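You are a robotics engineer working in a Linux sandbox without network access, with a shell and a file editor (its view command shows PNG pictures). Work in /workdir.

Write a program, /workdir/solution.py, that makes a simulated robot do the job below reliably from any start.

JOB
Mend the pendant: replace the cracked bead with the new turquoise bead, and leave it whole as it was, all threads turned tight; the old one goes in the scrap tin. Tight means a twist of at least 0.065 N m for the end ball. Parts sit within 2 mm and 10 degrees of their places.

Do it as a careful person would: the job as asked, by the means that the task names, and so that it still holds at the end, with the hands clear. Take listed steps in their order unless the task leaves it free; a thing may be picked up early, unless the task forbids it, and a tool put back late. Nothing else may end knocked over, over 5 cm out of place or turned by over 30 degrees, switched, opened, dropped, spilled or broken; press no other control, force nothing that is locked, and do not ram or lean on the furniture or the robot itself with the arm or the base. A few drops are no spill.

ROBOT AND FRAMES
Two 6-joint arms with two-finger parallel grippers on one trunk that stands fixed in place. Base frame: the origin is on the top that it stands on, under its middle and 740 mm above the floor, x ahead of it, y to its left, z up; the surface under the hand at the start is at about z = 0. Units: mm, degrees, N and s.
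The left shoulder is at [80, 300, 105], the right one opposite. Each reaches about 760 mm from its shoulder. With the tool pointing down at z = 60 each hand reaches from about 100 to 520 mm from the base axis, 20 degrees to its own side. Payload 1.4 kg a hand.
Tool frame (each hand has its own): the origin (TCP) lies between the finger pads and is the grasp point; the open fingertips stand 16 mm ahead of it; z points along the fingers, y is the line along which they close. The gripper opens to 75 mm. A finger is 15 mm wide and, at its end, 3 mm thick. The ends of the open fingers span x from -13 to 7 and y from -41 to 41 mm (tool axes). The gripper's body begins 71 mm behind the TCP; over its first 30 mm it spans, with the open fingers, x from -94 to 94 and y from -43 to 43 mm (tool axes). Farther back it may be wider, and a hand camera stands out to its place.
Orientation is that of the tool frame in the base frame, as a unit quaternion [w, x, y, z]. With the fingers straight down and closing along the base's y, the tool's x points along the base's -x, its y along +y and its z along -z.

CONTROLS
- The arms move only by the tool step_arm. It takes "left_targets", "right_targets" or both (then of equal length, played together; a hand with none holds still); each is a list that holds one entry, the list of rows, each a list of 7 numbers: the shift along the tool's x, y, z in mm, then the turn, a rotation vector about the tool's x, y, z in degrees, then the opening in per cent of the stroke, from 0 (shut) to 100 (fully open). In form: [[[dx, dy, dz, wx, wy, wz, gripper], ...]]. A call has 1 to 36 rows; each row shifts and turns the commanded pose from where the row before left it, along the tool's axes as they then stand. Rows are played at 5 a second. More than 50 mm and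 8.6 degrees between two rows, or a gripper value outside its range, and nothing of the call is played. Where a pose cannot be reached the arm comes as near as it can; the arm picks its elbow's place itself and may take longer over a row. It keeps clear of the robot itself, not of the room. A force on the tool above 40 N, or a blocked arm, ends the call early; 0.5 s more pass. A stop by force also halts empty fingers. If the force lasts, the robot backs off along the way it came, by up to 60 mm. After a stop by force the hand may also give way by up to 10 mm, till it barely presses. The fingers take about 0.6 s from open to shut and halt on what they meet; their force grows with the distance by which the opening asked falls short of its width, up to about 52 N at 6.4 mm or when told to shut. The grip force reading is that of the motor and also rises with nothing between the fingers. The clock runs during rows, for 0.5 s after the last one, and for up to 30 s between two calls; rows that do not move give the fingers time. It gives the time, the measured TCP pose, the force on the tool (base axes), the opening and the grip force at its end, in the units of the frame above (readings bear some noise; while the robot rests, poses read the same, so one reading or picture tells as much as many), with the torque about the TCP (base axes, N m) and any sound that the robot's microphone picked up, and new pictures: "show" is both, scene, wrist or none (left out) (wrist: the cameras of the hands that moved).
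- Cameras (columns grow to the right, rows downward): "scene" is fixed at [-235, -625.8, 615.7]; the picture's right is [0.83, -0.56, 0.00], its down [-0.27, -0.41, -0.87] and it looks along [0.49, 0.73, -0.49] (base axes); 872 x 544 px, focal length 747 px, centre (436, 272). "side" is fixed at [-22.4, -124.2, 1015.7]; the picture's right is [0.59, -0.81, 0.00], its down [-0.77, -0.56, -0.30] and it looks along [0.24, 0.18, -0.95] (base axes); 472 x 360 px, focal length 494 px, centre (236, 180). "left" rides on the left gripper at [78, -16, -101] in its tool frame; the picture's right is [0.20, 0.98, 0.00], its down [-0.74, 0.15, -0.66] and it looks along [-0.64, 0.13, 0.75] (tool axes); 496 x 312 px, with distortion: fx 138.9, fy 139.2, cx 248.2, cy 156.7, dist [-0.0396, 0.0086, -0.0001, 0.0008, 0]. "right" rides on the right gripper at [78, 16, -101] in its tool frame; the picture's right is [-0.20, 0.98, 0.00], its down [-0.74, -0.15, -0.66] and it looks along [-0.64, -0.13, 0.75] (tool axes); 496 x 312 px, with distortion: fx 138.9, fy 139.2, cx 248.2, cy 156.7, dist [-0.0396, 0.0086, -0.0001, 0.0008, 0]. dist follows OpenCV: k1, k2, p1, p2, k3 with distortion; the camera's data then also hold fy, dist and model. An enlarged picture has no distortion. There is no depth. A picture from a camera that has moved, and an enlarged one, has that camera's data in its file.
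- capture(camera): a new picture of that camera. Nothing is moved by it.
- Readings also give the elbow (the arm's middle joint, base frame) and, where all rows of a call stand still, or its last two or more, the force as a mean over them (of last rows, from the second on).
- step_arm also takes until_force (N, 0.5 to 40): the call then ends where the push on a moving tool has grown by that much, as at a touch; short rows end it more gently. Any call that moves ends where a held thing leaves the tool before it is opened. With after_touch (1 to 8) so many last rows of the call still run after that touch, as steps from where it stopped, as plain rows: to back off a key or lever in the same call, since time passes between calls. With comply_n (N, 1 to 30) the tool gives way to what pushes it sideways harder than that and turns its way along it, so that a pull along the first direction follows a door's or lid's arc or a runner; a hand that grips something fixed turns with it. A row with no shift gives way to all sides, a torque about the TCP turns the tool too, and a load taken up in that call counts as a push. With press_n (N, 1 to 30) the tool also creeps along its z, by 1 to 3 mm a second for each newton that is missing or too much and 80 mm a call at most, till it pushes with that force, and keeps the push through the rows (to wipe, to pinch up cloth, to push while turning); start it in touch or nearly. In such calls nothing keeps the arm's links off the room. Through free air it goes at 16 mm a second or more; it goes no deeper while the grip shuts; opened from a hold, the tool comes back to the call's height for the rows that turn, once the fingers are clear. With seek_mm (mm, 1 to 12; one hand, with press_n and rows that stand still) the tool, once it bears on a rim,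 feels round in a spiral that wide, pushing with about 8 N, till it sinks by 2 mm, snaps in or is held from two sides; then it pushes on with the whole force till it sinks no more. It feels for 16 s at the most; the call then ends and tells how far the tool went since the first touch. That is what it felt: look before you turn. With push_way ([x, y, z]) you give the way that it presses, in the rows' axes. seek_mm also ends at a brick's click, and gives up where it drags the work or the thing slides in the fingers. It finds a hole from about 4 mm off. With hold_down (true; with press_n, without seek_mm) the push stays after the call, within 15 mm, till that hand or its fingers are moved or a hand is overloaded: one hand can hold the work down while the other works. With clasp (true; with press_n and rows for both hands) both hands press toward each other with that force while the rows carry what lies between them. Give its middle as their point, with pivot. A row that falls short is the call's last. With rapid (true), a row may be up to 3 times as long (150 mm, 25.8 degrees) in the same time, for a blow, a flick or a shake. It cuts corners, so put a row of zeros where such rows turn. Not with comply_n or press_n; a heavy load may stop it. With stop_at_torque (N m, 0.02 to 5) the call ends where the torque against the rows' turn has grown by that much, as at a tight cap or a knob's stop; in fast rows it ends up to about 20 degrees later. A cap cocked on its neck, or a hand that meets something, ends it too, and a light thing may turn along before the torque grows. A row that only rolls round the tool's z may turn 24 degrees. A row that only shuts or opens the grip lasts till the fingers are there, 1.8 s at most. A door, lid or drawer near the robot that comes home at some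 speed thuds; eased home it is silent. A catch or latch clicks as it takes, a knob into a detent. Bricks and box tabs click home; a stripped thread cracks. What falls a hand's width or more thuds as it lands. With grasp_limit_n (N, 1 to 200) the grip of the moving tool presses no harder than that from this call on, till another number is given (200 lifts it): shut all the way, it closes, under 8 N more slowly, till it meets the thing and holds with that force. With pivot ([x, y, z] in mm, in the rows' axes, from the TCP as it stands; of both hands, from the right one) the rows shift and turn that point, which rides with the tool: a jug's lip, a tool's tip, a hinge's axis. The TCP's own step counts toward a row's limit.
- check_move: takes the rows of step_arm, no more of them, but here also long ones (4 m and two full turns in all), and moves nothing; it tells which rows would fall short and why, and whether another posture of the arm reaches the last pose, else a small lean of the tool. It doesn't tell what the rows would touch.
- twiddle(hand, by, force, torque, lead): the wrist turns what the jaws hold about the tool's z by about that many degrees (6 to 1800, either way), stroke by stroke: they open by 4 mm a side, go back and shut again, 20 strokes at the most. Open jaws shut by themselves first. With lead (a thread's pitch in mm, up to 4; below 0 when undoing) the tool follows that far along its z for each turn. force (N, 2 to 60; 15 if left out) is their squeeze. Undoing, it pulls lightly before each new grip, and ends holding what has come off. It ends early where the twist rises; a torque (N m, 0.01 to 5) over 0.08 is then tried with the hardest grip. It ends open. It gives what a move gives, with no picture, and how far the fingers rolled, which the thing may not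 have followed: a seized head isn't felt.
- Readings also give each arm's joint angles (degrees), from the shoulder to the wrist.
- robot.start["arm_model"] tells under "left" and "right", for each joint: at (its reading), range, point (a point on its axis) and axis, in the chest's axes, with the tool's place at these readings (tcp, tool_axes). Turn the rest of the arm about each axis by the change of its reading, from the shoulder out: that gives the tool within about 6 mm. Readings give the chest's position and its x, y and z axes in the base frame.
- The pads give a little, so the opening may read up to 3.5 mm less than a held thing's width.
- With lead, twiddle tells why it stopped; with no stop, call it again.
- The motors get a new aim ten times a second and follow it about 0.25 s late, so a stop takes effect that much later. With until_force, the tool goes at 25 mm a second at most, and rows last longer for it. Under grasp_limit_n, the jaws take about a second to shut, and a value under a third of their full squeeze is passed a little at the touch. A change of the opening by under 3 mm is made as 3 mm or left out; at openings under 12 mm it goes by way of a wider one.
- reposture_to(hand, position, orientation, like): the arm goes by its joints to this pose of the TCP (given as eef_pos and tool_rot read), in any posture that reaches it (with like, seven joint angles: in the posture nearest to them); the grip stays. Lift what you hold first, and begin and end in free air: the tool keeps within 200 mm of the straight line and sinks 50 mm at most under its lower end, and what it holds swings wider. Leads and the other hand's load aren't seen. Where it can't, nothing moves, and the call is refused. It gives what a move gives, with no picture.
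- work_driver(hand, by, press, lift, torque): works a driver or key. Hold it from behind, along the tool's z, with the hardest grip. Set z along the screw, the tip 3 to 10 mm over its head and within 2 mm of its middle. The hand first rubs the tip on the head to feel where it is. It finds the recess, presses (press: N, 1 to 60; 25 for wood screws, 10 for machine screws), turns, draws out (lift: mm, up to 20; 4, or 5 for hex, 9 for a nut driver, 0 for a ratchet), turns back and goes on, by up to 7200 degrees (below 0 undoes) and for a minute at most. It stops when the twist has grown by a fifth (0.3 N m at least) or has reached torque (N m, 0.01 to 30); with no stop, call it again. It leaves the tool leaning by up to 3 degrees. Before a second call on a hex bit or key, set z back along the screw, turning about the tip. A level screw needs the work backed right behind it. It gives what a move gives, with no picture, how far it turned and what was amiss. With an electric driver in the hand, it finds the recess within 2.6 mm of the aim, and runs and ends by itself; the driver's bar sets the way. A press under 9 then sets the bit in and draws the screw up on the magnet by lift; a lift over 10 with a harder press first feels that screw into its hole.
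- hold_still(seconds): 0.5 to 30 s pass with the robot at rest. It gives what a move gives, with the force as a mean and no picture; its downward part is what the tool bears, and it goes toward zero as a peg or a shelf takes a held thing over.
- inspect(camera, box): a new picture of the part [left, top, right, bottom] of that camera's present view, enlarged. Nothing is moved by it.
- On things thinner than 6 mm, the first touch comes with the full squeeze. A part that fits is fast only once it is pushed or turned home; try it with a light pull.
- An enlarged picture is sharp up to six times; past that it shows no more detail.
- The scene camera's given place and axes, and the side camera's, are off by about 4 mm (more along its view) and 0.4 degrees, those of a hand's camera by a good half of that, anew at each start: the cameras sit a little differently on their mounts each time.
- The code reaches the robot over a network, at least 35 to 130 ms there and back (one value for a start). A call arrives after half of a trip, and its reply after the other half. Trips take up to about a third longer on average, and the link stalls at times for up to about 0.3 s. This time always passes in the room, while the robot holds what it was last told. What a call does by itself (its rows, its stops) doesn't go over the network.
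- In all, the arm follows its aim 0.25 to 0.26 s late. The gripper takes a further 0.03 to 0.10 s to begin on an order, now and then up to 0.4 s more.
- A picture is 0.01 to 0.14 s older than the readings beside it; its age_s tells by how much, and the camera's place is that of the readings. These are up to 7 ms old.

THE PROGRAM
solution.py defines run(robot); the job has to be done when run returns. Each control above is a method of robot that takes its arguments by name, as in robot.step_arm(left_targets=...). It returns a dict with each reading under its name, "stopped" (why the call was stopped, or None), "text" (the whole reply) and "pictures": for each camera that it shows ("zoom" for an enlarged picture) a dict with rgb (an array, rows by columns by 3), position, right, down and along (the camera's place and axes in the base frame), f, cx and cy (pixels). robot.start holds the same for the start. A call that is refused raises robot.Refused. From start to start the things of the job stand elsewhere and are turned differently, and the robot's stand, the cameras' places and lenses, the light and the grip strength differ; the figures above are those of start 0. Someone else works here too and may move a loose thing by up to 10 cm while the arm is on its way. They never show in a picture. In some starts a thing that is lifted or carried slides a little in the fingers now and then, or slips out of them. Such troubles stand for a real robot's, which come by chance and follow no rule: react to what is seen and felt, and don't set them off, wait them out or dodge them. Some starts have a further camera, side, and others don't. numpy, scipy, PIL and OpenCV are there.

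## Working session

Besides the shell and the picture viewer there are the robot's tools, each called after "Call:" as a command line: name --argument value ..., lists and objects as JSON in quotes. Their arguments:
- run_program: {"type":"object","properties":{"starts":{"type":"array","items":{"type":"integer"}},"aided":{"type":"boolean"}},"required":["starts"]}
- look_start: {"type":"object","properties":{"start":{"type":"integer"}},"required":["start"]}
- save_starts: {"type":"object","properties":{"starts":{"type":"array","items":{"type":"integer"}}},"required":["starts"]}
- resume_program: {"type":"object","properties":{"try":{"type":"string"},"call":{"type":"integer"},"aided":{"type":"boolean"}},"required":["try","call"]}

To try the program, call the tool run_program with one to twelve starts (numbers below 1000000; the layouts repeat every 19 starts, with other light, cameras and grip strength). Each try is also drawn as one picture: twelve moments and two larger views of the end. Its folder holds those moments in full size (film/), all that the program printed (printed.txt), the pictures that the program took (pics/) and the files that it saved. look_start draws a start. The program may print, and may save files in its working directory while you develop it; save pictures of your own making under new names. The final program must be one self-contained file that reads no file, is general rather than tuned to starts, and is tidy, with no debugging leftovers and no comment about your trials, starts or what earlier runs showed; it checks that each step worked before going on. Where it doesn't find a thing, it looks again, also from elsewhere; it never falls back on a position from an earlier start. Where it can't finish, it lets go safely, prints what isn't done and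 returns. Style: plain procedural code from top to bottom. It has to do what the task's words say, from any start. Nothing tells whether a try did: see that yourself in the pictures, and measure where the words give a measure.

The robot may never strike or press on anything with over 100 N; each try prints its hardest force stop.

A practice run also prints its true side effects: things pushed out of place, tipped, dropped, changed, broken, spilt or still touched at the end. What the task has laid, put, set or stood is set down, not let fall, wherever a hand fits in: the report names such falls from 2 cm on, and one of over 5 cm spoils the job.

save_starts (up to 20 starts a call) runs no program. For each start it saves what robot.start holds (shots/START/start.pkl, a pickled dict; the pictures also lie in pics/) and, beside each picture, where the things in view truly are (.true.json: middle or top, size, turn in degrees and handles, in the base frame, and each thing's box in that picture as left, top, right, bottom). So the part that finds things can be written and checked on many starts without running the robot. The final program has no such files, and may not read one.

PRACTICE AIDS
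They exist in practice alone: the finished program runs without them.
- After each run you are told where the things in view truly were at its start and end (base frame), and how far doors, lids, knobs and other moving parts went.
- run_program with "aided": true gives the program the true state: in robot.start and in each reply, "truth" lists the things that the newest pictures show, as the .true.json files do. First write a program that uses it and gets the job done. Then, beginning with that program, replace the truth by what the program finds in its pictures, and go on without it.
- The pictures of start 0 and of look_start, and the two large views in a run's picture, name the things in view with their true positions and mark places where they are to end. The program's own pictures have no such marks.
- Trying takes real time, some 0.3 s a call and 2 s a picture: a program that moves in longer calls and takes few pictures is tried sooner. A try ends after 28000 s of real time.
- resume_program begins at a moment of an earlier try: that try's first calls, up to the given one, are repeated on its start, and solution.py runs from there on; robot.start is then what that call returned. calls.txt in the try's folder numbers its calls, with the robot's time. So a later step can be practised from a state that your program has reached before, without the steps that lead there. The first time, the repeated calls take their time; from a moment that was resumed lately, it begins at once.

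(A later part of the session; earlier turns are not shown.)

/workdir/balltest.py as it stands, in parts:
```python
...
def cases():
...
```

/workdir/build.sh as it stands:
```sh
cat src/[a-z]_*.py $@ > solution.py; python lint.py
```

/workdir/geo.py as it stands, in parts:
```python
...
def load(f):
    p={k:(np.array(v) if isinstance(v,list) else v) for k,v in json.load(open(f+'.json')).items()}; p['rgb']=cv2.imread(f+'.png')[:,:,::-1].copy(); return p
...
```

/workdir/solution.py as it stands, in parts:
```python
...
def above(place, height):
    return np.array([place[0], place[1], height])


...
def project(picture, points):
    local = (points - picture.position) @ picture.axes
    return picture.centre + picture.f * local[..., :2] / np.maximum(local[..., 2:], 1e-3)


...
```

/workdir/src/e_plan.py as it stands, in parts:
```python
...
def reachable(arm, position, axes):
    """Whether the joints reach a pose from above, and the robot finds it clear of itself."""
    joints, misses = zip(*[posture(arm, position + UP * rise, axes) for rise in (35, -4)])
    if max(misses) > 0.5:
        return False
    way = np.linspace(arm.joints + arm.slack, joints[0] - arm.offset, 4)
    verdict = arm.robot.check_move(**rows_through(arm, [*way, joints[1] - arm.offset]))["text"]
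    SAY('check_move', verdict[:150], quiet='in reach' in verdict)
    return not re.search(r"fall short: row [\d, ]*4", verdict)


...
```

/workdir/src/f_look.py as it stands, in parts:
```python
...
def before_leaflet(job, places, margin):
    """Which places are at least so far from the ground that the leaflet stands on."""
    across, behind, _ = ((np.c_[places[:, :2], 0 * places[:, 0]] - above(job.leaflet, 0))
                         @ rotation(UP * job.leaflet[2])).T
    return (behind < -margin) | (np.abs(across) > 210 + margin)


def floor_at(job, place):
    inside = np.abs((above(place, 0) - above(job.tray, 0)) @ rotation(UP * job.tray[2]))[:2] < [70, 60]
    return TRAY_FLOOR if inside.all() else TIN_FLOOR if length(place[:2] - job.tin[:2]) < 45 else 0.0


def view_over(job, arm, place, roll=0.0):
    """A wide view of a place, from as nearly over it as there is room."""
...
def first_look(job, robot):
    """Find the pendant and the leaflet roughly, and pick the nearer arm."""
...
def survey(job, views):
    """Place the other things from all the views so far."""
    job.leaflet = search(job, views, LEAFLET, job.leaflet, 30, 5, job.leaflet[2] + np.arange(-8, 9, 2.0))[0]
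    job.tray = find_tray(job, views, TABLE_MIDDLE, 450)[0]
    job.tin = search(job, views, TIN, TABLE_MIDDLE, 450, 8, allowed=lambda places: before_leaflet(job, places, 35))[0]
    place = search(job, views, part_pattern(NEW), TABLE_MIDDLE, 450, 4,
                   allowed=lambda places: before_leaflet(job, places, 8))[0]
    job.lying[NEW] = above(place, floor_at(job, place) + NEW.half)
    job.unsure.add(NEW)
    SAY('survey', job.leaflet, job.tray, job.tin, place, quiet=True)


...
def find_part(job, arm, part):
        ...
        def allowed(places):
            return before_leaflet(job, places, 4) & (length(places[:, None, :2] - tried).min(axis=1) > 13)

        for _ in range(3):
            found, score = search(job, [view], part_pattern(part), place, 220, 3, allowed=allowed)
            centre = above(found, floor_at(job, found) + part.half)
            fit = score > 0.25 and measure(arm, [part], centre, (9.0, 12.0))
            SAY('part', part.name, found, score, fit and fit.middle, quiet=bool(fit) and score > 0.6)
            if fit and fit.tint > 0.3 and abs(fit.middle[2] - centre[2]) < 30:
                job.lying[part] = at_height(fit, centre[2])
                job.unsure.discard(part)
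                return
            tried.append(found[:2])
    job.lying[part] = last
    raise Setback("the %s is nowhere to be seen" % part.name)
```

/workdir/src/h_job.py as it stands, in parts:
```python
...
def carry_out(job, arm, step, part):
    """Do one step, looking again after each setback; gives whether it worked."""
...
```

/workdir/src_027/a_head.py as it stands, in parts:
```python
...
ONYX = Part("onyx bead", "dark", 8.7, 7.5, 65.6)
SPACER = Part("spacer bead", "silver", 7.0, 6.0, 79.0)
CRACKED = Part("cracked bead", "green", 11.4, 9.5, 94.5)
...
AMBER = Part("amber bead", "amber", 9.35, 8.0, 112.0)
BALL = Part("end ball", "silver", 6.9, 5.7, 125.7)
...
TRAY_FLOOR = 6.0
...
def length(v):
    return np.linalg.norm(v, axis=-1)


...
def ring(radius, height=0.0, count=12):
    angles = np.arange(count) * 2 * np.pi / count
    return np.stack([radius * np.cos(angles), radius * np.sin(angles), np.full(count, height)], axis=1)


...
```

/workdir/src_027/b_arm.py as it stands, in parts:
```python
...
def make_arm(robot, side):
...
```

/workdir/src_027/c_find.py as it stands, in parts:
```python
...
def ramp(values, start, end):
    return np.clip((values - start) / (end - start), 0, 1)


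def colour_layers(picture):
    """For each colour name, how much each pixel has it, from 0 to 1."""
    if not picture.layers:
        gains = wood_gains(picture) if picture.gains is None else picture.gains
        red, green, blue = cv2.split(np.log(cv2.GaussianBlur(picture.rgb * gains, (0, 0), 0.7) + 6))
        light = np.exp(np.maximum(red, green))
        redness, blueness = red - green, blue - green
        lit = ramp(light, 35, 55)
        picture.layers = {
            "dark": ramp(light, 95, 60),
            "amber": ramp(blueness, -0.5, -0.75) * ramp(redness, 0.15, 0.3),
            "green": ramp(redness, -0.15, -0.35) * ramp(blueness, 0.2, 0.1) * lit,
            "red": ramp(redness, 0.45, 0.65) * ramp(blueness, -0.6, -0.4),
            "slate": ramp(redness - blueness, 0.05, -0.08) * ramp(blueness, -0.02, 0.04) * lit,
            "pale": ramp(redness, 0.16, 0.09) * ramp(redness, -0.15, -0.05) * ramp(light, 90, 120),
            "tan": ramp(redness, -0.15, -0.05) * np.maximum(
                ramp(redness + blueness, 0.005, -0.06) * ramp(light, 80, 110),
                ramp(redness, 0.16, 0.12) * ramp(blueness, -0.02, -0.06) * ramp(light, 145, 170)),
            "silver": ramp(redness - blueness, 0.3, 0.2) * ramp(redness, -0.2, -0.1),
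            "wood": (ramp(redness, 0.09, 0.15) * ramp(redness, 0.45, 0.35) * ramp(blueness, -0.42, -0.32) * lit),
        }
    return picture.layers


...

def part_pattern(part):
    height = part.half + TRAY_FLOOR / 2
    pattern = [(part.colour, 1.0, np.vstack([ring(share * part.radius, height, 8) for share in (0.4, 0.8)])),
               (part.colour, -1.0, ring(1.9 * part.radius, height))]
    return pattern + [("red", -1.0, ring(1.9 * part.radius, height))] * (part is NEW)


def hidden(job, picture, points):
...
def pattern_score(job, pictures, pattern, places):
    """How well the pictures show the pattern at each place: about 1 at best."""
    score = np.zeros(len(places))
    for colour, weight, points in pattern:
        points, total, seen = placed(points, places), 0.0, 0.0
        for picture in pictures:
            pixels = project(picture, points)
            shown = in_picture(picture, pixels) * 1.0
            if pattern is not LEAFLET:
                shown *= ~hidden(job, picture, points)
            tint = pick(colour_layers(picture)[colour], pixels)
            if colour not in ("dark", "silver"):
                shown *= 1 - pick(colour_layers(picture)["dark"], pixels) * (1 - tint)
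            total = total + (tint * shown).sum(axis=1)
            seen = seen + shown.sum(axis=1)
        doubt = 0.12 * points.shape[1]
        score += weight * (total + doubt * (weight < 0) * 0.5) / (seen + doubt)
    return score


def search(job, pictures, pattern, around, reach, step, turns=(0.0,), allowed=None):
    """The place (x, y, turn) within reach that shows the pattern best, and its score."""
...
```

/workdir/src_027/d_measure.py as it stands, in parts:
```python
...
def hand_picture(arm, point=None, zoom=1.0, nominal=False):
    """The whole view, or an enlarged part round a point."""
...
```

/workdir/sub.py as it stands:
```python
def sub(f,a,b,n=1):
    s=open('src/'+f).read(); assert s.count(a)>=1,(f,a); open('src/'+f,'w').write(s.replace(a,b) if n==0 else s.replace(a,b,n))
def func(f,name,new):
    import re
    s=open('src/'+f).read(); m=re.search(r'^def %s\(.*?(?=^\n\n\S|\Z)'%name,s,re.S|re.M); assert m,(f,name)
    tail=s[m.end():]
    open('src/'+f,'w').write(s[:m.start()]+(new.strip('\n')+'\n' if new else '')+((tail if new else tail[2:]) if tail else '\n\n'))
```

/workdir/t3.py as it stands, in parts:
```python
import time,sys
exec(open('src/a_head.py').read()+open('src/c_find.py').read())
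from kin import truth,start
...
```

```bash
cd /workdir && python - <<'E'
from sub import *
sub('c_find.py','''        lit = ramp(light, 35, 55)
''','''        lit = ramp(light, 35, 55)
        grey = np.log(picture.rgb.mean(axis=2) + 10)
        detail = (cv2.GaussianBlur(grey, (0, 0), 0.5) - cv2.GaussianBlur(grey, (0, 0), 3.0)) ** 2
''')
sub('c_find.py','''            "wood": (''','''            "glint": ramp(np.sqrt(cv2.GaussianBlur(detail, (0, 0), 0.8)), 0.02, 0.11),
            "wood": (''')
func('c_find.py','part_pattern','''
def part_pattern(part):
    height, colour = part.half + TRAY_FLOOR / 2, "glint" if part is BALL else part.colour
    inside = np.vstack([ring(share * part.radius, height, 8) for share in (0.4, 0.8)])
    around = ring(part.radius + 10, height)
    return [(colour, 1.0, inside), (colour, -1.0, around)] + [("red", -1.0, around)] * (part is not CRACKED)
''')
sub('c_find.py','if colour not in ("dark", "silver"):','if colour != "dark":')
sub('f_look.py',"abs(fit.middle[2] - centre[2]) < 30","abs(fit.middle[2] - centre[2]) < 45")
E
sh build.sh dbg.py; cat > bt3.py <<'E'
from balltest import *
res=[]
for f,p,b,o,l in cases():
    job=SimpleNamespace(leaflet=l); tried=list(o); sc=[]; rank=9
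    def allowed(pl): return before_leaflet(job,pl,4)&(length(pl[:,None,:2]-tried).min(axis=1)>13)
    for k in range(5):
        x,s=search(job,[p],part_pattern(BALL),b+[40,30,0],220,3,allowed=allowed); sc.append(s); tried.append(x[:2])
        if length(x[:2]-b[:2])<18 and rank==9: rank=k
    res.append((rank,sc[rank] if rank<9 else 0,max(s for k,s in enumerate(sc) if k!=rank)))
r=np.array(res); print(r[:,0].astype(int),'\n',r[:,1].round(2),'\n',r[:,2].round(2))
E
python bt3.py
```

```text
[0 0 0 0 0 0 0 0 0 0 0 0 0 0 0 0 0 1 0 0 0 0 0 0 1 0] 
 [0.69 0.7  0.74 0.67 0.74 0.63 0.68 0.66 0.68 0.71 0.75 0.71 0.68 0.71 0.62 0.73 0.69 0.66 0.67 0.69 0.74 0.77 0.7  0.67 0.66 0.76] 
 [0.53 0.67 0.7  0.6  0.52 0.58 0.57 0.62 0.52 0.6  0.71 0.69 0.57 0.54 0.59 0.55 0.63 0.71 0.67 0.57 0.7  0.71 0.6  0.6  0.74 0.58]
```

Call:
run_program --starts '[19,20,21,23,24,25,26,27,28,29]' --aided true

```text
start 19: the program ran to its end; ended at 1032 s after 786 calls; force stops 0; side effects: none; picture: runs/030_start19/film.png
truly, at the start (base frame, mm): pendant clamp middle [116.0, 39.0, 63.0], turned -113.0 degrees; onyx bead middle [116.0, 39.0, 66.0], turned -113.0 degrees; spacer bead middle [116.0, 39.0, 79.0], turned -113.0 degrees; turquoise bead middle [262.0, 144.0, 16.0], turned 157.0 degrees; amber bead middle [116.0, 39.0, 112.0], turned -113.0 degrees; end ball middle [116.0, 39.0, 126.0], turned -113.0 degrees; cracked bead middle [116.0, 39.0, 94.0], turned -113.0 degrees; scrap tin top [285.0, -114.0, 4.0], turned -109.0 degrees; bead tray middle [255.0, 193.0, 7.0], turned -90.0 degrees; scrap tin middle [285.0, -114.0, 9.0], turned -109.0 degrees; leaflet middle [517.0, -8.0, 133.0], turned -95.0 degrees
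truly, at the end (base frame, mm): pendant clamp middle [116.0, 39.0, 63.0], turned -113.0 degrees; onyx bead middle [116.0, 39.0, 65.0], turned -113.0 degrees; spacer bead middle [116.0, 39.0, 79.0], turned -114.0 degrees; turquoise bead middle [116.0, 39.0, 94.0], turned 167.0 degrees; amber bead middle [116.0, 39.0, 112.0], turned -86.0 degrees; end ball middle [116.0, 39.0, 126.0], turned -163.0 degrees; cracked bead middle [284.0, -115.0, 14.0], turned 8.0 degrees; bead tray middle [255.0, 194.0, 7.0], turned -90.0 degrees; scrap tin middle [285.0, -115.0, 9.0], turned -109.0 degrees; leaflet middle [517.0, -8.0, 133.0], turned -95.0 degrees
pin end ball [0, 0, 0] [0.04 0.33 3.28]
The pendant is mended.

start 20: the program ran to its end; ended at 1046 s after 757 calls; force stops 0; side effects: none; picture: runs/030_start20/film.png
truly, at the start (base frame, mm): pendant clamp middle [261.0, 102.0, 63.0], turned -82.0 degrees; onyx bead middle [261.0, 102.0, 66.0], turned -82.0 degrees; spacer bead middle [261.0, 102.0, 79.0], turned -82.0 degrees; turquoise bead middle [216.0, 189.0, 16.0], turned 40.0 degrees; amber bead middle [261.0, 102.0, 112.0], turned -82.0 degrees; end ball middle [261.0, 102.0, 126.0], turned -82.0 degrees; cracked bead middle [261.0, 102.0, 94.0], turned -82.0 degrees; scrap tin top [207.0, -84.0, 4.0], turned -97.0 degrees; bead tray middle [220.0, 240.0, 7.0], turned -90.0 degrees; leaflet middle [425.0, 145.0, 133.0], turned -93.0 degrees; scrap tin middle [207.0, -84.0, 9.0], turned -97.0 degrees
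truly, at the end (base frame, mm): pendant clamp middle [261.0, 102.0, 63.0], turned -83.0 degrees; onyx bead middle [260.0, 102.0, 65.0], turned -83.0 degrees; spacer bead middle [260.0, 102.0, 79.0], turned -83.0 degrees; turquoise bead middle [260.0, 102.0, 94.0], turned 80.0 degrees; amber bead middle [260.0, 102.0, 112.0], turned -127.0 degrees; end ball middle [261.0, 102.0, 126.0], turned -108.0 degrees; cracked bead middle [214.0, -67.0, 14.0], turned -105.0 degrees; scrap tin top [207.0, -84.0, 4.0], turned -97.0 degrees; leaflet middle [425.0, 145.0, 133.0], turned -93.0 degrees; bead tray middle [220.0, 240.0, 7.0], turned -90.0 degrees; scrap tin middle [207.0, -84.0, 9.0], turned -97.0 degrees
hold end ball None [-1.67  0.   14.83] was [ 0.    0.   12.41] size 15.05 y 14.83 12.3
tin again [ 1.62 19.62  0.  ] 0.6
hold cracked bead None [ 0.77 -0.11 15.54] was [-0.03 -0.   10.89] size 15.54 y 16.34 21.0
pin end ball [0, 0, 0] [ 0.48 -0.57  2.88]
The pendant is mended.

start 21: the program ran to its end; ended at 597 s after 419 calls; force stops 0; side effects: none; picture: runs/030_start21/film.png
truly, at the start (base frame, mm): pendant clamp middle [144.0, 61.0, 63.0], turned -111.0 degrees; onyx bead middle [144.0, 61.0, 66.0], turned -111.0 degrees; spacer bead middle [144.0, 61.0, 79.0], turned -111.0 degrees; turquoise bead middle [242.0, 165.0, 16.0], turned -121.0 degrees; amber bead middle [144.0, 61.0, 112.0], turned -111.0 degrees; end ball middle [144.0, 61.0, 126.0], turned -111.0 degrees; cracked bead middle [144.0, 61.0, 94.0], turned -111.0 degrees; scrap tin top [283.0, -64.0, 4.0], turned -179.0 degrees; bead tray middle [270.0, 190.0, 7.0], turned -90.0 degrees; scrap tin middle [283.0, -64.0, 9.0], turned -179.0 degrees; leaflet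 middle [513.0, -74.0, 133.0], turned -106.0 degrees
truly, at the end (base frame, mm): pendant clamp middle [144.0, 61.0, 63.0], turned -111.0 degrees; onyx bead middle [144.0, 61.0, 66.0], turned -111.0 degrees; spacer bead middle [144.0, 61.0, 79.0], turned -111.0 degrees; turquoise bead middle [144.0, 62.0, 94.0], turned 167.0 degrees; amber bead middle [143.0, 62.0, 112.0], turned -103.0 degrees; end ball middle [329.0, 25.0, 6.0], turned -166.0 degrees; cracked bead middle [283.0, -63.0, 14.0], turned -97.0 degrees; scrap tin top [283.0, -63.0, 4.0], turned -179.0 degrees; bead tray middle [270.0, 190.0, 7.0], turned -90.0 degrees; scrap tin middle [283.0, -63.0, 9.0], turned -179.0 degrees; leaflet middle [513.0, -74.0, 133.0], turned -106.0 degrees
pin turquoise bead [0, 0, 0] [-0.81 -0.65 -1.08]
Setback: the end ball isn't where it was
566.8 27.4 [224.82  45.    26.32] end b(329, 25, 6)y-166t0
part end ball [119.84 108.88   0.  ] 0.57 [116.75 104.51  13.54]
Setback: the end ball is out of reach
579.6 27.4 [214.88  61.64 172.02] end b(329, 25, 6)y-166t0
Setback: the end ball is out of reach
584.3 27.8 [214.2   62.43 175.19] end b(329, 25, 6)y-166t0
Setback: the end ball is out of reach
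588.9 27.8 [215.02  61.19 175.29] end b(329, 25, 6)y-166t0
Setback: the end ball is out of reach
593.2 27.8 [214.9   61.39 178.34] end b(329, 25, 6)y-166t0
Not done: screw on the end ball

start 23: the program ran to its end; ended at 1078 s after 808 calls; force stops 0; side effects: none; picture: runs/030_start23/film.png
truly, at the start (base frame, mm): pendant clamp middle [435.0, 160.0, 63.0], turned 141.0 degrees; onyx bead middle [435.0, 160.0, 66.0], turned 141.0 degrees; spacer bead middle [435.0, 160.0, 79.0], turned 141.0 degrees; turquoise bead middle [582.0, 50.0, 16.0], turned -84.0 degrees; amber bead middle [435.0, 160.0, 112.0], turned 141.0 degrees; end ball middle [435.0, 160.0, 126.0], turned 141.0 degrees; cracked bead middle [435.0, 160.0, 94.0], turned 141.0 degrees; scrap tin top [292.0, 59.0, 4.0], turned 152.0 degrees; leaflet middle [345.0, -162.0, 133.0], turned -177.0 degrees; scrap tin middle [292.0, 59.0, 9.0], turned 152.0 degrees; bead tray middle [587.0, 48.0, 7.0], turned -171.0 degrees
truly, at the end (base frame, mm): pendant clamp middle [434.0, 160.0, 63.0], turned 141.0 degrees; onyx bead middle [435.0, 160.0, 65.0], turned 140.0 degrees; spacer bead middle [435.0, 160.0, 79.0], turned 140.0 degrees; turquoise bead middle [435.0, 159.0, 94.0], turned -90.0 degrees; amber bead middle [435.0, 160.0, 112.0], turned -42.0 degrees; end ball middle [434.0, 160.0, 126.0], turned 85.0 degrees; cracked bead middle [290.0, 65.0, 14.0], turned 115.0 degrees; scrap tin top [292.0, 59.0, 4.0], turned 152.0 degrees; leaflet middle [345.0, -162.0, 133.0], turned -177.0 degrees; scrap tin middle [292.0, 59.0, 9.0], turned 152.0 degrees; bead tray middle [588.0, 48.0, 7.0], turned -171.0 degrees
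Setback: the hand is held back
478.4 36.7 [571.7   56.01  29.74] turqu(582, 50, 16)y-84t0
pin end ball [0, 0, 0] [ 0.02 -0.36  3.26]
The pendant is mended.

start 24: the program ran to its end; ended at 993 s after 874 calls; force stops 0; side effects: none; picture: runs/030_start24/film.png
truly, at the start (base frame, mm): pendant clamp middle [151.0, 97.0, 63.0], turned -101.0 degrees; onyx bead middle [151.0, 97.0, 66.0], turned -101.0 degrees; spacer bead middle [151.0, 97.0, 79.0], turned -101.0 degrees; turquoise bead middle [211.0, 240.0, 16.0], turned -111.0 degrees; amber bead middle [151.0, 97.0, 112.0], turned -101.0 degrees; end ball middle [151.0, 97.0, 126.0], turned -101.0 degrees; cracked bead middle [151.0, 97.0, 94.0], turned -101.0 degrees; scrap tin top [174.0, -64.0, 4.0], turned -107.0 degrees; leaflet middle [404.0, 185.0, 133.0], turned -90.0 degrees; bead tray middle [206.0, 252.0, 7.0], turned -83.0 degrees; scrap tin middle [174.0, -64.0, 9.0], turned -107.0 degrees
truly, at the end (base frame, mm): pendant clamp middle [151.0, 97.0, 63.0], turned -101.0 degrees; onyx bead middle [151.0, 98.0, 65.0], turned -102.0 degrees; spacer bead middle [151.0, 98.0, 79.0], turned -103.0 degrees; turquoise bead middle [151.0, 98.0, 94.0], turned -101.0 degrees; amber bead middle [151.0, 98.0, 112.0], turned 80.0 degrees; end ball middle [151.0, 97.0, 126.0], turned -149.0 degrees; cracked bead middle [175.0, -59.0, 14.0], turned -114.0 degrees; scrap tin top [174.0, -64.0, 4.0], turned -107.0 degrees; scrap tin middle [174.0, -64.0, 9.0], turned -107.0 degrees; bead tray middle [206.0, 252.0, 7.0], turned -83.0 degrees; leaflet middle [404.0, 185.0, 133.0], turned -90.0 degrees
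ast
check_move left hand would fall short: row 3, 4 (row 3: the arm would meet the robot's body; short by 54.0 mm and 22.0 degrees; no clear posture reaches the last
check_move left hand would fall short: row 3, 4 (row 3: the arm would meet the robot's body; short by 36.0 mm and 26.0 degrees; no clear posture reaches the last
check_move left hand would fall short: row 3, 4 (row 3: the arm would meet the robot's body; short by 61.0 mm and 6.0 degrees; no clear posture reaches the last 
check_move left hand would fall short: row 3, 4 (row 3: the arm would meet the robot's body; short by 30.0 mm and 11.0 degrees; no clear posture reaches the last
check_move left hand would fall short: row 3, 4 (row 3: the arm would meet the robot's body; short by 63.0 mm and 4.0 degrees; no clear posture reaches the last 
check_move left hand would fall short: row 3, 4 (row 3: the arm would meet the robot's body; short by 29.0 mm and 10.0 degrees; no clear posture reaches the last
check_move left hand would fall short: row 3, 4 (row 3: the arm would meet the robot's body; short by 56.0 mm and 7.0 degrees; no clear posture reaches the last 
check_move left hand would fall short: row 3, 4 (row 3: the arm would meet the robot's body; short by 42.0 mm and 7.0 degrees; no clear posture reaches the last 
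check_move left hand would fall short: row 3, 4 (row 3: the arm would meet the robot's body; short by 63.0 mm and 6.0 degrees; no clear posture reaches the last 
check_move left hand would fall short: row 3, 4 (row 3: the arm would meet the robot's body; short by 28.0 mm and 6.0 degrees; no clear posture reaches the last 
check_move left hand would fall short: row 3, 4 (row 3: the arm would meet the robot's body; short by 67.0 mm and 4.0 degrees; no clear posture reaches the last 
check_move left hand would fall short: row 3, 4 (row 3: the arm would meet the robot's body; short by 27.0 mm and 7.0 degrees; no clear posture reaches the last 
check_move left hand would fall short: row 3, 4 (row 3: the arm would meet the robot's body; short by 68.0 mm and 0.0 degrees; no clear posture reaches the last 
check_move left hand would fall short: row 3, 4 (row 3: the arm would meet the robot's body; short by 26.0 mm and 8.0 degrees; no clear posture reaches the last 
check_move left hand would fall short: row 3, 4 (row 3: the arm would meet the robot's body; short by 65.0 mm and 2.0 degrees; no clear posture reaches the last 
pin end ball [0, 0, 0] [ 0.13 -0.19  2.34]
The pendant is mended.

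start 25: the program ran to its end; ended at 1040 s after 808 calls; force stops 0; side effects: none; picture: runs/030_start25/film.png
truly, at the start (base frame, mm): pendant clamp middle [129.0, -28.0, 63.0], turned -63.0 degrees; onyx bead middle [129.0, -28.0, 66.0], turned -63.0 degrees; spacer bead middle [129.0, -28.0, 79.0], turned -63.0 degrees; turquoise bead middle [319.0, 138.0, 10.0], turned -6.0 degrees; amber bead middle [129.0, -28.0, 112.0], turned -63.0 degrees; end ball middle [129.0, -28.0, 126.0], turned -63.0 degrees; cracked bead middle [129.0, -28.0, 94.0], turned -63.0 degrees; scrap tin top [223.0, -186.0, 4.0], turned -60.0 degrees; scrap tin middle [223.0, -186.0, 9.0], turned -60.0 degrees; bead tray middle [226.0, 129.0, 7.0], turned -99.0 degrees; leaflet middle [460.0, -73.0, 133.0], turned -91.0 degrees
truly, at the end (base frame, mm): pendant clamp middle [129.0, -28.0, 63.0], turned -63.0 degrees; onyx bead middle [129.0, -29.0, 65.0], turned -64.0 degrees; spacer bead middle [128.0, -29.0, 79.0], turned -65.0 degrees; turquoise bead middle [129.0, -29.0, 94.0], turned 72.0 degrees; amber bead middle [129.0, -29.0, 112.0], turned -59.0 degrees; end ball middle [129.0, -28.0, 126.0], turned -98.0 degrees; cracked bead middle [223.0, -189.0, 14.0], turned -105.0 degrees; scrap tin middle [223.0, -186.0, 9.0], turned -60.0 degrees; bead tray middle [226.0, 129.0, 7.0], turned -99.0 degrees; leaflet middle [460.0, -73.0, 133.0], turned -91.0 degrees
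Setback: the fingers missed the turquoise bead
469.9 37.0 [298.29 145.36  22.21] turqu(321, 140, 10)y-6t180
hold turquoise bead None [ 0.41  0.1  13.31] was [ 0.89 -0.7  11.22] size 13.31 y 14.06 20.9
pin end ball [0, 0, 0] [ 0.88 -0.19  1.07]
The pendant is mended.

start 26: the program ran to its end; ended at 1047 s after 795 calls; force stops 0; side effects: none; picture: runs/030_start26/film.png
truly, at the start (base frame, mm): pendant clamp middle [251.0, 89.0, 63.0], turned -110.0 degrees; onyx bead middle [251.0, 89.0, 66.0], turned -110.0 degrees; spacer bead middle [251.0, 89.0, 79.0], turned -110.0 degrees; turquoise bead middle [252.0, 246.0, 16.0], turned -22.0 degrees; amber bead middle [251.0, 89.0, 112.0], turned -110.0 degrees; end ball middle [251.0, 89.0, 126.0], turned -110.0 degrees; cracked bead middle [251.0, 89.0, 94.0], turned -110.0 degrees; scrap tin top [241.0, -67.0, 4.0], turned -94.0 degrees; bead tray middle [254.0, 244.0, 7.0], turned -74.0 degrees; leaflet middle [492.0, 111.0, 133.0], turned -79.0 degrees; scrap tin middle [241.0, -67.0, 9.0], turned -94.0 degrees
truly, at the end (base frame, mm): pendant clamp middle [251.0, 89.0, 63.0], turned -110.0 degrees; onyx bead middle [251.0, 89.0, 65.0], turned -111.0 degrees; spacer bead middle [252.0, 89.0, 79.0], turned -112.0 degrees; turquoise bead middle [252.0, 89.0, 94.0], turned -82.0 degrees; amber bead middle [252.0, 89.0, 112.0], turned -107.0 degrees; end ball middle [251.0, 89.0, 126.0], turned -131.0 degrees; cracked bead middle [239.0, -62.0, 14.0], turned -125.0 degrees; scrap tin top [241.0, -67.0, 4.0], turned -94.0 degrees; bead tray middle [254.0, 244.0, 7.0], turned -74.0 degrees; scrap tin middle [241.0, -67.0, 9.0], turned -94.0 degrees; leaflet middle [492.0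, 111.0, 133.0], turned -79.0 degrees
hold amber bead None [-1.36  0.   11.84] was [ 0.56 -0.45  9.29] size 14.39 y 11.84 17.8
tin [246.5  -65.38   0.  ] 0.53
hold cracked bead None [-1.98  0.   13.08] was [ 0.18 -0.36 10.92] size 13.88 y 13.08 21.8
pin end ball [0, 0, 0] [0.4  0.52 0.82]
pin end ball [0, 0, 0] [ 0.07 -2.08  3.57]
The pendant is mended.

start 27: the program ran to its end; ended at 1061 s after 804 calls; force stops 0; side effects: none; picture: runs/030_start27/film.png
truly, at the start (base frame, mm): pendant clamp middle [172.0, -25.0, 63.0], turned -103.0 degrees; onyx bead middle [172.0, -25.0, 66.0], turned -103.0 degrees; spacer bead middle [172.0, -25.0, 79.0], turned -103.0 degrees; turquoise bead middle [172.0, 136.0, 16.0], turned -179.0 degrees; amber bead middle [172.0, -25.0, 112.0], turned -103.0 degrees; end ball middle [172.0, -25.0, 126.0], turned -103.0 degrees; cracked bead middle [172.0, -25.0, 94.0], turned -103.0 degrees; scrap tin top [207.0, -170.0, 4.0], turned -118.0 degrees; scrap tin middle [207.0, -170.0, 9.0], turned -118.0 degrees; bead tray middle [214.0, 131.0, 7.0], turned -94.0 degrees; leaflet middle [439.0, 6.0, 133.0], turned -100.0 degrees
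truly, at the end (base frame, mm): pendant clamp middle [171.0, -25.0, 63.0], turned -103.0 degrees; onyx bead middle [171.0, -25.0, 65.0], turned -105.0 degrees; spacer bead middle [171.0, -25.0, 79.0], turned -106.0 degrees; turquoise bead middle [171.0, -25.0, 94.0], turned -108.0 degrees; amber bead middle [171.0, -25.0, 112.0], turned -109.0 degrees; end ball middle [171.0, -25.0, 126.0], turned -148.0 degrees; cracked bead middle [204.0, -173.0, 14.0], turned -139.0 degrees; scrap tin top [207.0, -170.0, 4.0], turned -118.0 degrees; scrap tin middle [207.0, -170.0, 9.0], turned -118.0 degrees; bead tray middle [214.0, 131.0, 7.0], turned -94.0 degrees; leaflet middle [439.0, 6.0, 133.0], turned -100.0 degrees
check_move right hand would fall short: row 3, 4 (row 3: the arm would meet the robot's body; short by 5.0 mm and 2.0 degrees; no clear posture reaches the last 
check_move right hand would fall short: row 3, 4 (row 3: the arm would meet the robot's body; short by 3.0 mm and 1.0 degrees; no clear posture reaches the last 
check_move right hand would fall short: row 4 (row 4: the arm would meet the robot's body; short by 38.0 mm and 0.0 degrees; no clear posture reaches the last po
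check_move right hand would fall short: row 4 (row 4: the arm would meet the robot's body; short by 37.0 mm and 0.0 degrees; no clear posture reaches the last po
pin end ball [0, 0, 0] [ 1.18 -0.77  1.6 ]
The pendant is mended.

start 28: the program ran to its end; ended at 613 s after 425 calls; force stops 0; side effects: none; picture: runs/030_start28/film.png
truly, at the start (base frame, mm): pendant clamp middle [109.0, 38.0, 63.0], turned -76.0 degrees; onyx bead middle [109.0, 38.0, 66.0], turned -76.0 degrees; spacer bead middle [109.0, 38.0, 79.0], turned -76.0 degrees; turquoise bead middle [216.0, 139.0, 16.0], turned 29.0 degrees; amber bead middle [109.0, 38.0, 112.0], turned -76.0 degrees; end ball middle [109.0, 38.0, 126.0], turned -76.0 degrees; cracked bead middle [109.0, 38.0, 94.0], turned -76.0 degrees; scrap tin top [212.0, -123.0, 4.0], turned -98.0 degrees; scrap tin middle [212.0, -123.0, 9.0], turned -98.0 degrees; bead tray middle [189.0, 189.0, 7.0], turned -91.0 degrees; leaflet middle [471.0, -80.0, 133.0], turned -89.0 degrees
truly, at the end (base frame, mm): pendant clamp middle [109.0, 39.0, 63.0], turned -76.0 degrees; onyx bead middle [109.0, 39.0, 66.0], turned -75.0 degrees; turquoise bead middle [109.0, 39.0, 94.0], turned 42.0 degrees; amber bead middle [110.0, 38.0, 112.0], turned -82.0 degrees; end ball middle [320.0, 63.0, 6.0], turned -121.0 degrees; cracked bead middle [211.0, -122.0, 14.0], turned -133.0 degrees; scrap tin top [212.0, -123.0, 4.0], turned -98.0 degrees; bead tray middle [189.0, 189.0, 7.0], turned -91.0 degrees; scrap tin middle [212.0, -123.0, 9.0], turned -98.0 degrees; leaflet middle [471.0, -80.0, 133.0], turned -89.0 degrees
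Setback: the end ball isn't where it was
583.3 27.6 [236.13  56.08  30.36] end b(320, 63, 6)y-121t0
Setback: the end ball is out of reach
595.6 27.6 [223.63  72.26 172.39] end b(320, 63, 6)y-121t0
Setback: the end ball is out of reach
600.1 27.6 [224.21  72.16 174.38] end b(320, 63, 6)y-121t0
Setback: the end ball is out of reach
605.1 27.6 [223.7   71.04 175.94] end b(320, 63, 6)y-121t0
Setback: the end ball is out of reach
609.6 27.6 [224.04  70.91 176.99] end b(320, 63, 6)y-121t0
Not done: screw on the end ball

start 29: the program ran to its end; ended at 983 s after 741 calls; force stops 0; side effects: none; picture: runs/030_start29/film.png
truly, at the start (base frame, mm): pendant clamp middle [81.0, -119.0, 63.0], turned -86.0 degrees; onyx bead middle [81.0, -119.0, 66.0], turned -86.0 degrees; spacer bead middle [81.0, -119.0, 79.0], turned -86.0 degrees; turquoise bead middle [190.0, 90.0, 16.0], turned 164.0 degrees; amber bead middle [81.0, -119.0, 112.0], turned -86.0 degrees; end ball middle [81.0, -119.0, 126.0], turned -86.0 degrees; cracked bead middle [81.0, -119.0, 94.0], turned -86.0 degrees; scrap tin top [254.0, -228.0, 4.0], turned -71.0 degrees; scrap tin middle [254.0, -228.0, 9.0], turned -71.0 degrees; leaflet middle [447.0, -184.0, 133.0], turned -88.0 degrees; bead tray middle [212.0, 78.0, 7.0], turned -106.0 degrees
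truly, at the end (base frame, mm): pendant clamp middle [80.0, -119.0, 63.0], turned -85.0 degrees; onyx bead middle [79.0, -119.0, 65.0], turned -86.0 degrees; spacer bead middle [79.0, -119.0, 79.0], turned -87.0 degrees; turquoise bead middle [80.0, -119.0, 94.0], turned -110.0 degrees; amber bead middle [80.0, -119.0, 112.0], turned -85.0 degrees; end ball middle [80.0, -119.0, 126.0], turned -125.0 degrees; cracked bead middle [251.0, -230.0, 14.0], turned -132.0 degrees; scrap tin top [254.0, -228.0, 4.0], turned -71.0 degrees; scrap tin middle [254.0, -228.0, 9.0], turned -71.0 degrees; bead tray middle [212.0, 78.0, 7.0], turned -106.0 degrees; leaflet middle [447.0, -184.0, 133.0], turned -88.0 degrees
hold end ball None [-2.49  0.   14.46] was [ 0.    0.   11.94] size 15.02 y 14.46 12.2
pin end ball [0, 0, 0] [ 0.02 -0.58  2.96]
The pendant is mended.
```

```bash
cd /workdir && for s in 21 28; do grep "## search\|## part\|## tray" runs/030_start$s/moves.txt | tail -5| cut -c1-140; ls runs/030_start$s/fit*.png | tail -1; done; python - <<'E'
import pickle,cv2,numpy as np,glob
from solution import *
rows=[]
for s,b in ((21,[329,25,6.]),(28,[320,63,6.])):
    f=sorted(glob.glob(f'runs/030_start{s}/s*_glint.pkl'))[-1]
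    d=pickle.load(open(f,'rb')); p=SimpleNamespace(**d['pics'][0],layers={})
    im=p.rgb.copy(); u=project(p,np.array(b)); cv2.circle(im,tuple(u.astype(int)),14,(255,0,0),1)
    u=project(p,above(d['r'][0],6)); cv2.circle(im,tuple(u.astype(int)),14,(0,255,0),1)
    fit=cv2.imread(sorted(glob.glob(f'runs/030_start{s}/fit*.png'))[-1])[:,:,::-1]
    rows.append(np.hstack([im,fit]))
cv2.imwrite('tmp/a.png',cv2.resize(np.vstack(rows),None,fx=1.3,fy=1.3)[:,:,::-1])
E
```

```text
## tray [256.72 188.75  90.  ] 0.68
## search 12 glint 1 [109.72  14.     0.  ] 0.66
## part end ball [109.72  14.     0.  ] 0.66 [100.5   -2.44 -47.8 ]
## search 13 glint 1 [119.84 108.88   0.  ] 0.57
## part end ball [119.84 108.88   0.  ] 0.57 [116.75 104.51  13.54]
runs/030_start21/fit053.png
## part turquoise bead [239.62 138.88   0.  ] 0.78 [240.75 137.5    8.64]
## search 11 tray 1 [208.85 188.7   90.  ] 0.49
## tray [208.85 188.7   90.  ] 0.49
## search 12 glint 1 [101.47  71.7    0.  ] 0.62
## part end ball [101.47  71.7    0.  ] 0.62 [100.45  69.15  26.75]
runs/030_start28/fit050.png
```

View /workdir/tmp/a.png

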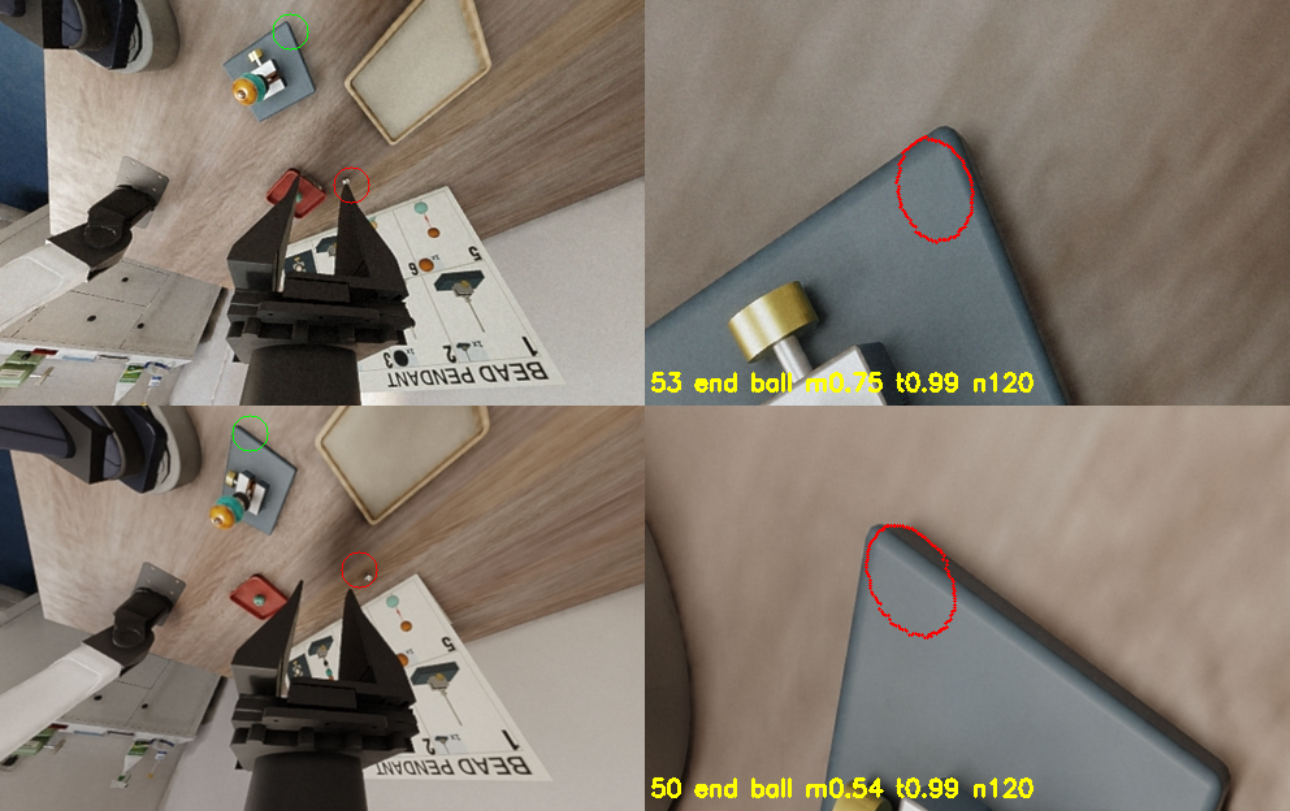

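```bash
cd /workdir && cat > exp_ball.py <<'E'
def run(robot):
    job = SimpleNamespace(
        arms={side: make_arm(robot, side) for side in ("left", "right")}, stack=[ONYX, SPACER, CRACKED, AMBER, BALL],
        lying={}, unsure={"pendant"}, leaflet=None, tray=None, tin=None, calibrated=False, ball_loose=False)
    arm = first_look(job, robot)
    carry_out(job, arm, set_aside, BALL)
    ball = job.lying[BALL].copy(); out=[]; views=[]
    rng=np.random.default_rng(1)
    for k,roll in enumerate((0,90,-90,0,0,45)):
        a=rng.uniform(0,6.3); place=ball+rng.uniform(40,100)*np.array([np.cos(a),np.sin(a),0])
        try: view=view_over(job,arm,place,roll)
        except Setback as e: print(e); continue
        views.append(({k:v for k,v in vars(view).items() if k!='layers'},place))
        tried=[job.pendant]
        def allowed(places): return before_leaflet(job, places, 4) & (length(places[:, None, :2] - tried).min(axis=1) > 13)
        for n in range(5):
            found,score=search(job,[view],part_pattern(BALL),place,220,3,allowed=allowed); tried.append(found[:2])
            c=above(found,floor_at(job,found)+BALL.half)
            p=hand_picture(arm,c,6.0)
            out.append(dict(pic={k:v for k,v in vars(p).items() if k!='layers'},centre=c,score=score,rank=n,off=length(c[:2]-ball[:2]),view=k,arm={k:v for k,v in vars(arm).items() if k not in('robot','reply')}))
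    pickle.dump(dict(out=out,views=views,ball=ball,job={k:v for k,v in vars(job).items() if k in('leaflet','tray','tin','pendant')}),open('ball.pkl','wb'))
    print([(o['view'],o['rank'],int(o['off'])) for o in out if o['off']<20])
E
sed -i "s/SAY('check_move', verdict\[:150\], quiet='in reach' in verdict)/SAY('check_move', verdict[:150], quiet=True)/" src/e_plan.py; sh build.sh dbg.py exp_ball.py
```

```text
(no output)
```

Call:
run_program --starts '[21,28,30,31,32]' --aided true

```text
start 21: the program ran to its end; ended at 375 s after 221 calls; force stops 0; side effects: none; picture: runs/031_start21/film.png
truly, at the start (base frame, mm): pendant clamp middle [144.0, 61.0, 63.0], turned -111.0 degrees; onyx bead middle [144.0, 61.0, 66.0], turned -111.0 degrees; spacer bead middle [144.0, 61.0, 79.0], turned -111.0 degrees; turquoise bead middle [242.0, 165.0, 16.0], turned -121.0 degrees; amber bead middle [144.0, 61.0, 112.0], turned -111.0 degrees; end ball middle [144.0, 61.0, 126.0], turned -111.0 degrees; cracked bead middle [144.0, 61.0, 94.0], turned -111.0 degrees; scrap tin top [283.0, -64.0, 4.0], turned -179.0 degrees; bead tray middle [270.0, 190.0, 7.0], turned -90.0 degrees; scrap tin middle [283.0, -64.0, 9.0], turned -179.0 degrees; leaflet middle [513.0, -74.0, 133.0], turned -106.0 degrees
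truly, at the end (base frame, mm): pendant clamp middle [144.0, 62.0, 63.0], turned -111.0 degrees; onyx bead middle [144.0, 62.0, 66.0], turned -111.0 degrees; spacer bead middle [144.0, 62.0, 79.0], turned -111.0 degrees; turquoise bead middle [242.0, 165.0, 16.0], turned -121.0 degrees; amber bead middle [144.0, 62.0, 112.0], turned -111.0 degrees; end ball middle [245.0, 48.0, 6.0], turned -168.0 degrees; cracked bead middle [144.0, 62.0, 94.0], turned -111.0 degrees; scrap tin top [283.0, -64.0, 4.0], turned -179.0 degrees; scrap tin middle [283.0, -64.0, 9.0], turned -179.0 degrees; bead tray middle [270.0, 190.0, 7.0], turned -90.0 degrees; leaflet middle [513.0, -74.0, 133.0], turned -106.0 degrees
[(0, 1, 4), (1, 0, 8), (2, 0, 2), (3, 0, 1), (5, 0, 3)]

start 28: the program ran to its end; ended at 388 s after 232 calls; force stops 0; side effects: none; picture: runs/031_start28/film.png
truly, at the start (base frame, mm): pendant clamp middle [109.0, 38.0, 63.0], turned -76.0 degrees; onyx bead middle [109.0, 38.0, 66.0], turned -76.0 degrees; spacer bead middle [109.0, 38.0, 79.0], turned -76.0 degrees; turquoise bead middle [216.0, 139.0, 16.0], turned 29.0 degrees; amber bead middle [109.0, 38.0, 112.0], turned -76.0 degrees; end ball middle [109.0, 38.0, 126.0], turned -76.0 degrees; cracked bead middle [109.0, 38.0, 94.0], turned -76.0 degrees; scrap tin top [212.0, -123.0, 4.0], turned -98.0 degrees; scrap tin middle [212.0, -123.0, 9.0], turned -98.0 degrees; bead tray middle [189.0, 189.0, 7.0], turned -91.0 degrees; leaflet middle [471.0, -80.0, 133.0], turned -89.0 degrees
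truly, at the end (base frame, mm): pendant clamp middle [109.0, 39.0, 63.0], turned -76.0 degrees; onyx bead middle [109.0, 39.0, 66.0], turned -76.0 degrees; spacer bead middle [109.0, 39.0, 79.0], turned -75.0 degrees; turquoise bead middle [216.0, 139.0, 16.0], turned 29.0 degrees; amber bead middle [109.0, 39.0, 112.0], turned -75.0 degrees; cracked bead middle [109.0, 39.0, 94.0], turned -75.0 degrees; scrap tin top [212.0, -123.0, 4.0], turned -98.0 degrees; scrap tin middle [212.0, -123.0, 9.0], turned -98.0 degrees; bead tray middle [189.0, 189.0, 7.0], turned -91.0 degrees; leaflet middle [471.0, -80.0, 133.0], turned -89.0 degrees
hold end ball None [0.93 0.   9.17] was [ 0.    0.   12.46] size 9.17 y 9.16 12.2
[(0, 0, 6), (2, 0, 10), (3, 0, 6), (5, 0, 3)]

start 30: the program ran to its end; ended at 391 s after 234 calls; force stops 0; side effects: none; picture: runs/031_start30/film.png
truly, at the start (base frame, mm): pendant clamp middle [214.0, 25.0, 63.0], turned -109.0 degrees; onyx bead middle [214.0, 25.0, 66.0], turned -109.0 degrees; spacer bead middle [214.0, 25.0, 79.0], turned -109.0 degrees; turquoise bead middle [245.0, 187.0, 16.0], turned -65.0 degrees; amber bead middle [214.0, 25.0, 112.0], turned -109.0 degrees; end ball middle [214.0, 25.0, 126.0], turned -109.0 degrees; cracked bead middle [214.0, 25.0, 94.0], turned -109.0 degrees; scrap tin top [307.0, -135.0, 4.0], turned -76.0 degrees; bead tray middle [275.0, 200.0, 7.0], turned -109.0 degrees; scrap tin middle [307.0, -135.0, 9.0], turned -76.0 degrees; leaflet middle [524.0, -67.0, 133.0], turned -81.0 degrees
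truly, at the end (base frame, mm): pendant clamp middle [214.0, 26.0, 63.0], turned -109.0 degrees; onyx bead middle [214.0, 26.0, 66.0], turned -109.0 degrees; spacer bead middle [214.0, 26.0, 79.0], turned -109.0 degrees; turquoise bead middle [245.0, 187.0, 16.0], turned -65.0 degrees; amber bead middle [214.0, 26.0, 112.0], turned -109.0 degrees; end ball middle [307.0, 65.0, 6.0], turned -157.0 degrees; cracked bead middle [214.0, 26.0, 94.0], turned -109.0 degrees; scrap tin top [307.0, -135.0, 4.0], turned -76.0 degrees; scrap tin middle [307.0, -135.0, 9.0], turned -76.0 degrees; leaflet middle [524.0, -67.0, 133.0], turned -81.0 degrees; bead tray middle [275.0, 200.0, 7.0], turned -109.0 degrees
[(1, 2, 10), (2, 0, 2), (3, 0, 3), (5, 0, 2)]

start 31: the program ran to its end; ended at 413 s after 243 calls; force stops 0; side effects: none; picture: runs/031_start31/film.png
truly, at the start (base frame, mm): pendant clamp middle [260.0, 36.0, 63.0], turned -97.0 degrees; onyx bead middle [260.0, 36.0, 66.0], turned -97.0 degrees; spacer bead middle [260.0, 36.0, 79.0], turned -97.0 degrees; turquoise bead middle [238.0, 196.0, 16.0], turned 6.0 degrees; amber bead middle [260.0, 36.0, 112.0], turned -97.0 degrees; end ball middle [260.0, 36.0, 126.0], turned -97.0 degrees; cracked bead middle [260.0, 36.0, 94.0], turned -97.0 degrees; scrap tin top [268.0, -123.0, 4.0], turned -102.0 degrees; bead tray middle [232.0, 195.0, 7.0], turned -102.0 degrees; scrap tin middle [268.0, -123.0, 9.0], turned -102.0 degrees; leaflet middle [502.0, 30.0, 133.0], turned -74.0 degrees
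truly, at the end (base frame, mm): pendant clamp middle [260.0, 36.0, 63.0], turned -97.0 degrees; onyx bead middle [260.0, 36.0, 66.0], turned -97.0 degrees; spacer bead middle [260.0, 36.0, 79.0], turned -97.0 degrees; turquoise bead middle [238.0, 196.0, 16.0], turned 6.0 degrees; amber bead middle [260.0, 36.0, 112.0], turned -96.0 degrees; end ball middle [194.0, -36.0, 6.0], turned 180.0 degrees; cracked bead middle [260.0, 36.0, 94.0], turned -96.0 degrees; scrap tin top [268.0, -123.0, 4.0], turned -102.0 degrees; scrap tin middle [268.0, -123.0, 9.0], turned -102.0 degrees; bead tray middle [232.0, 195.0, 7.0], turned -102.0 degrees; leaflet middle [502.0, 30.0, 133.0], turned -74.0 degrees
[(0, 0, 4), (2, 0, 5), (3, 0, 1), (4, 0, 3), (5, 0, 1)]

start 32: the program ran to its end; ended at 379 s after 228 calls; force stops 0; side effects: none; picture: runs/031_start32/film.png
truly, at the start (base frame, mm): pendant clamp middle [146.0, 58.0, 63.0], turned -69.0 degrees; onyx bead middle [146.0, 58.0, 66.0], turned -69.0 degrees; spacer bead middle [146.0, 58.0, 79.0], turned -69.0 degrees; turquoise bead middle [276.0, 240.0, 16.0], turned 34.0 degrees; amber bead middle [146.0, 58.0, 112.0], turned -69.0 degrees; end ball middle [146.0, 58.0, 126.0], turned -69.0 degrees; cracked bead middle [146.0, 58.0, 94.0], turned -69.0 degrees; scrap tin top [285.0, -42.0, 4.0], turned -87.0 degrees; bead tray middle [252.0, 261.0, 7.0], turned -102.0 degrees; leaflet middle [465.0, 126.0, 133.0], turned -93.0 degrees; scrap tin middle [285.0, -42.0, 9.0], turned -87.0 degrees
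truly, at the end (base frame, mm): pendant clamp middle [146.0, 58.0, 63.0], turned -69.0 degrees; onyx bead middle [146.0, 58.0, 66.0], turned -69.0 degrees; spacer bead middle [146.0, 58.0, 79.0], turned -68.0 degrees; turquoise bead middle [276.0, 240.0, 16.0], turned 34.0 degrees; amber bead middle [146.0, 58.0, 112.0], turned -68.0 degrees; end ball middle [244.0, 86.0, 6.0], turned -114.0 degrees; cracked bead middle [146.0, 58.0, 94.0], turned -68.0 degrees; scrap tin top [285.0, -42.0, 4.0], turned -87.0 degrees; scrap tin middle [285.0, -42.0, 9.0], turned -87.0 degrees; leaflet middle [465.0, 126.0, 133.0], turned -93.0 degrees; bead tray middle [252.0, 261.0, 7.0], turned -102.0 degrees
[(0, 0, 1), (2, 0, 2), (3, 0, 3), (4, 4, 3), (5, 0, 4)]
```

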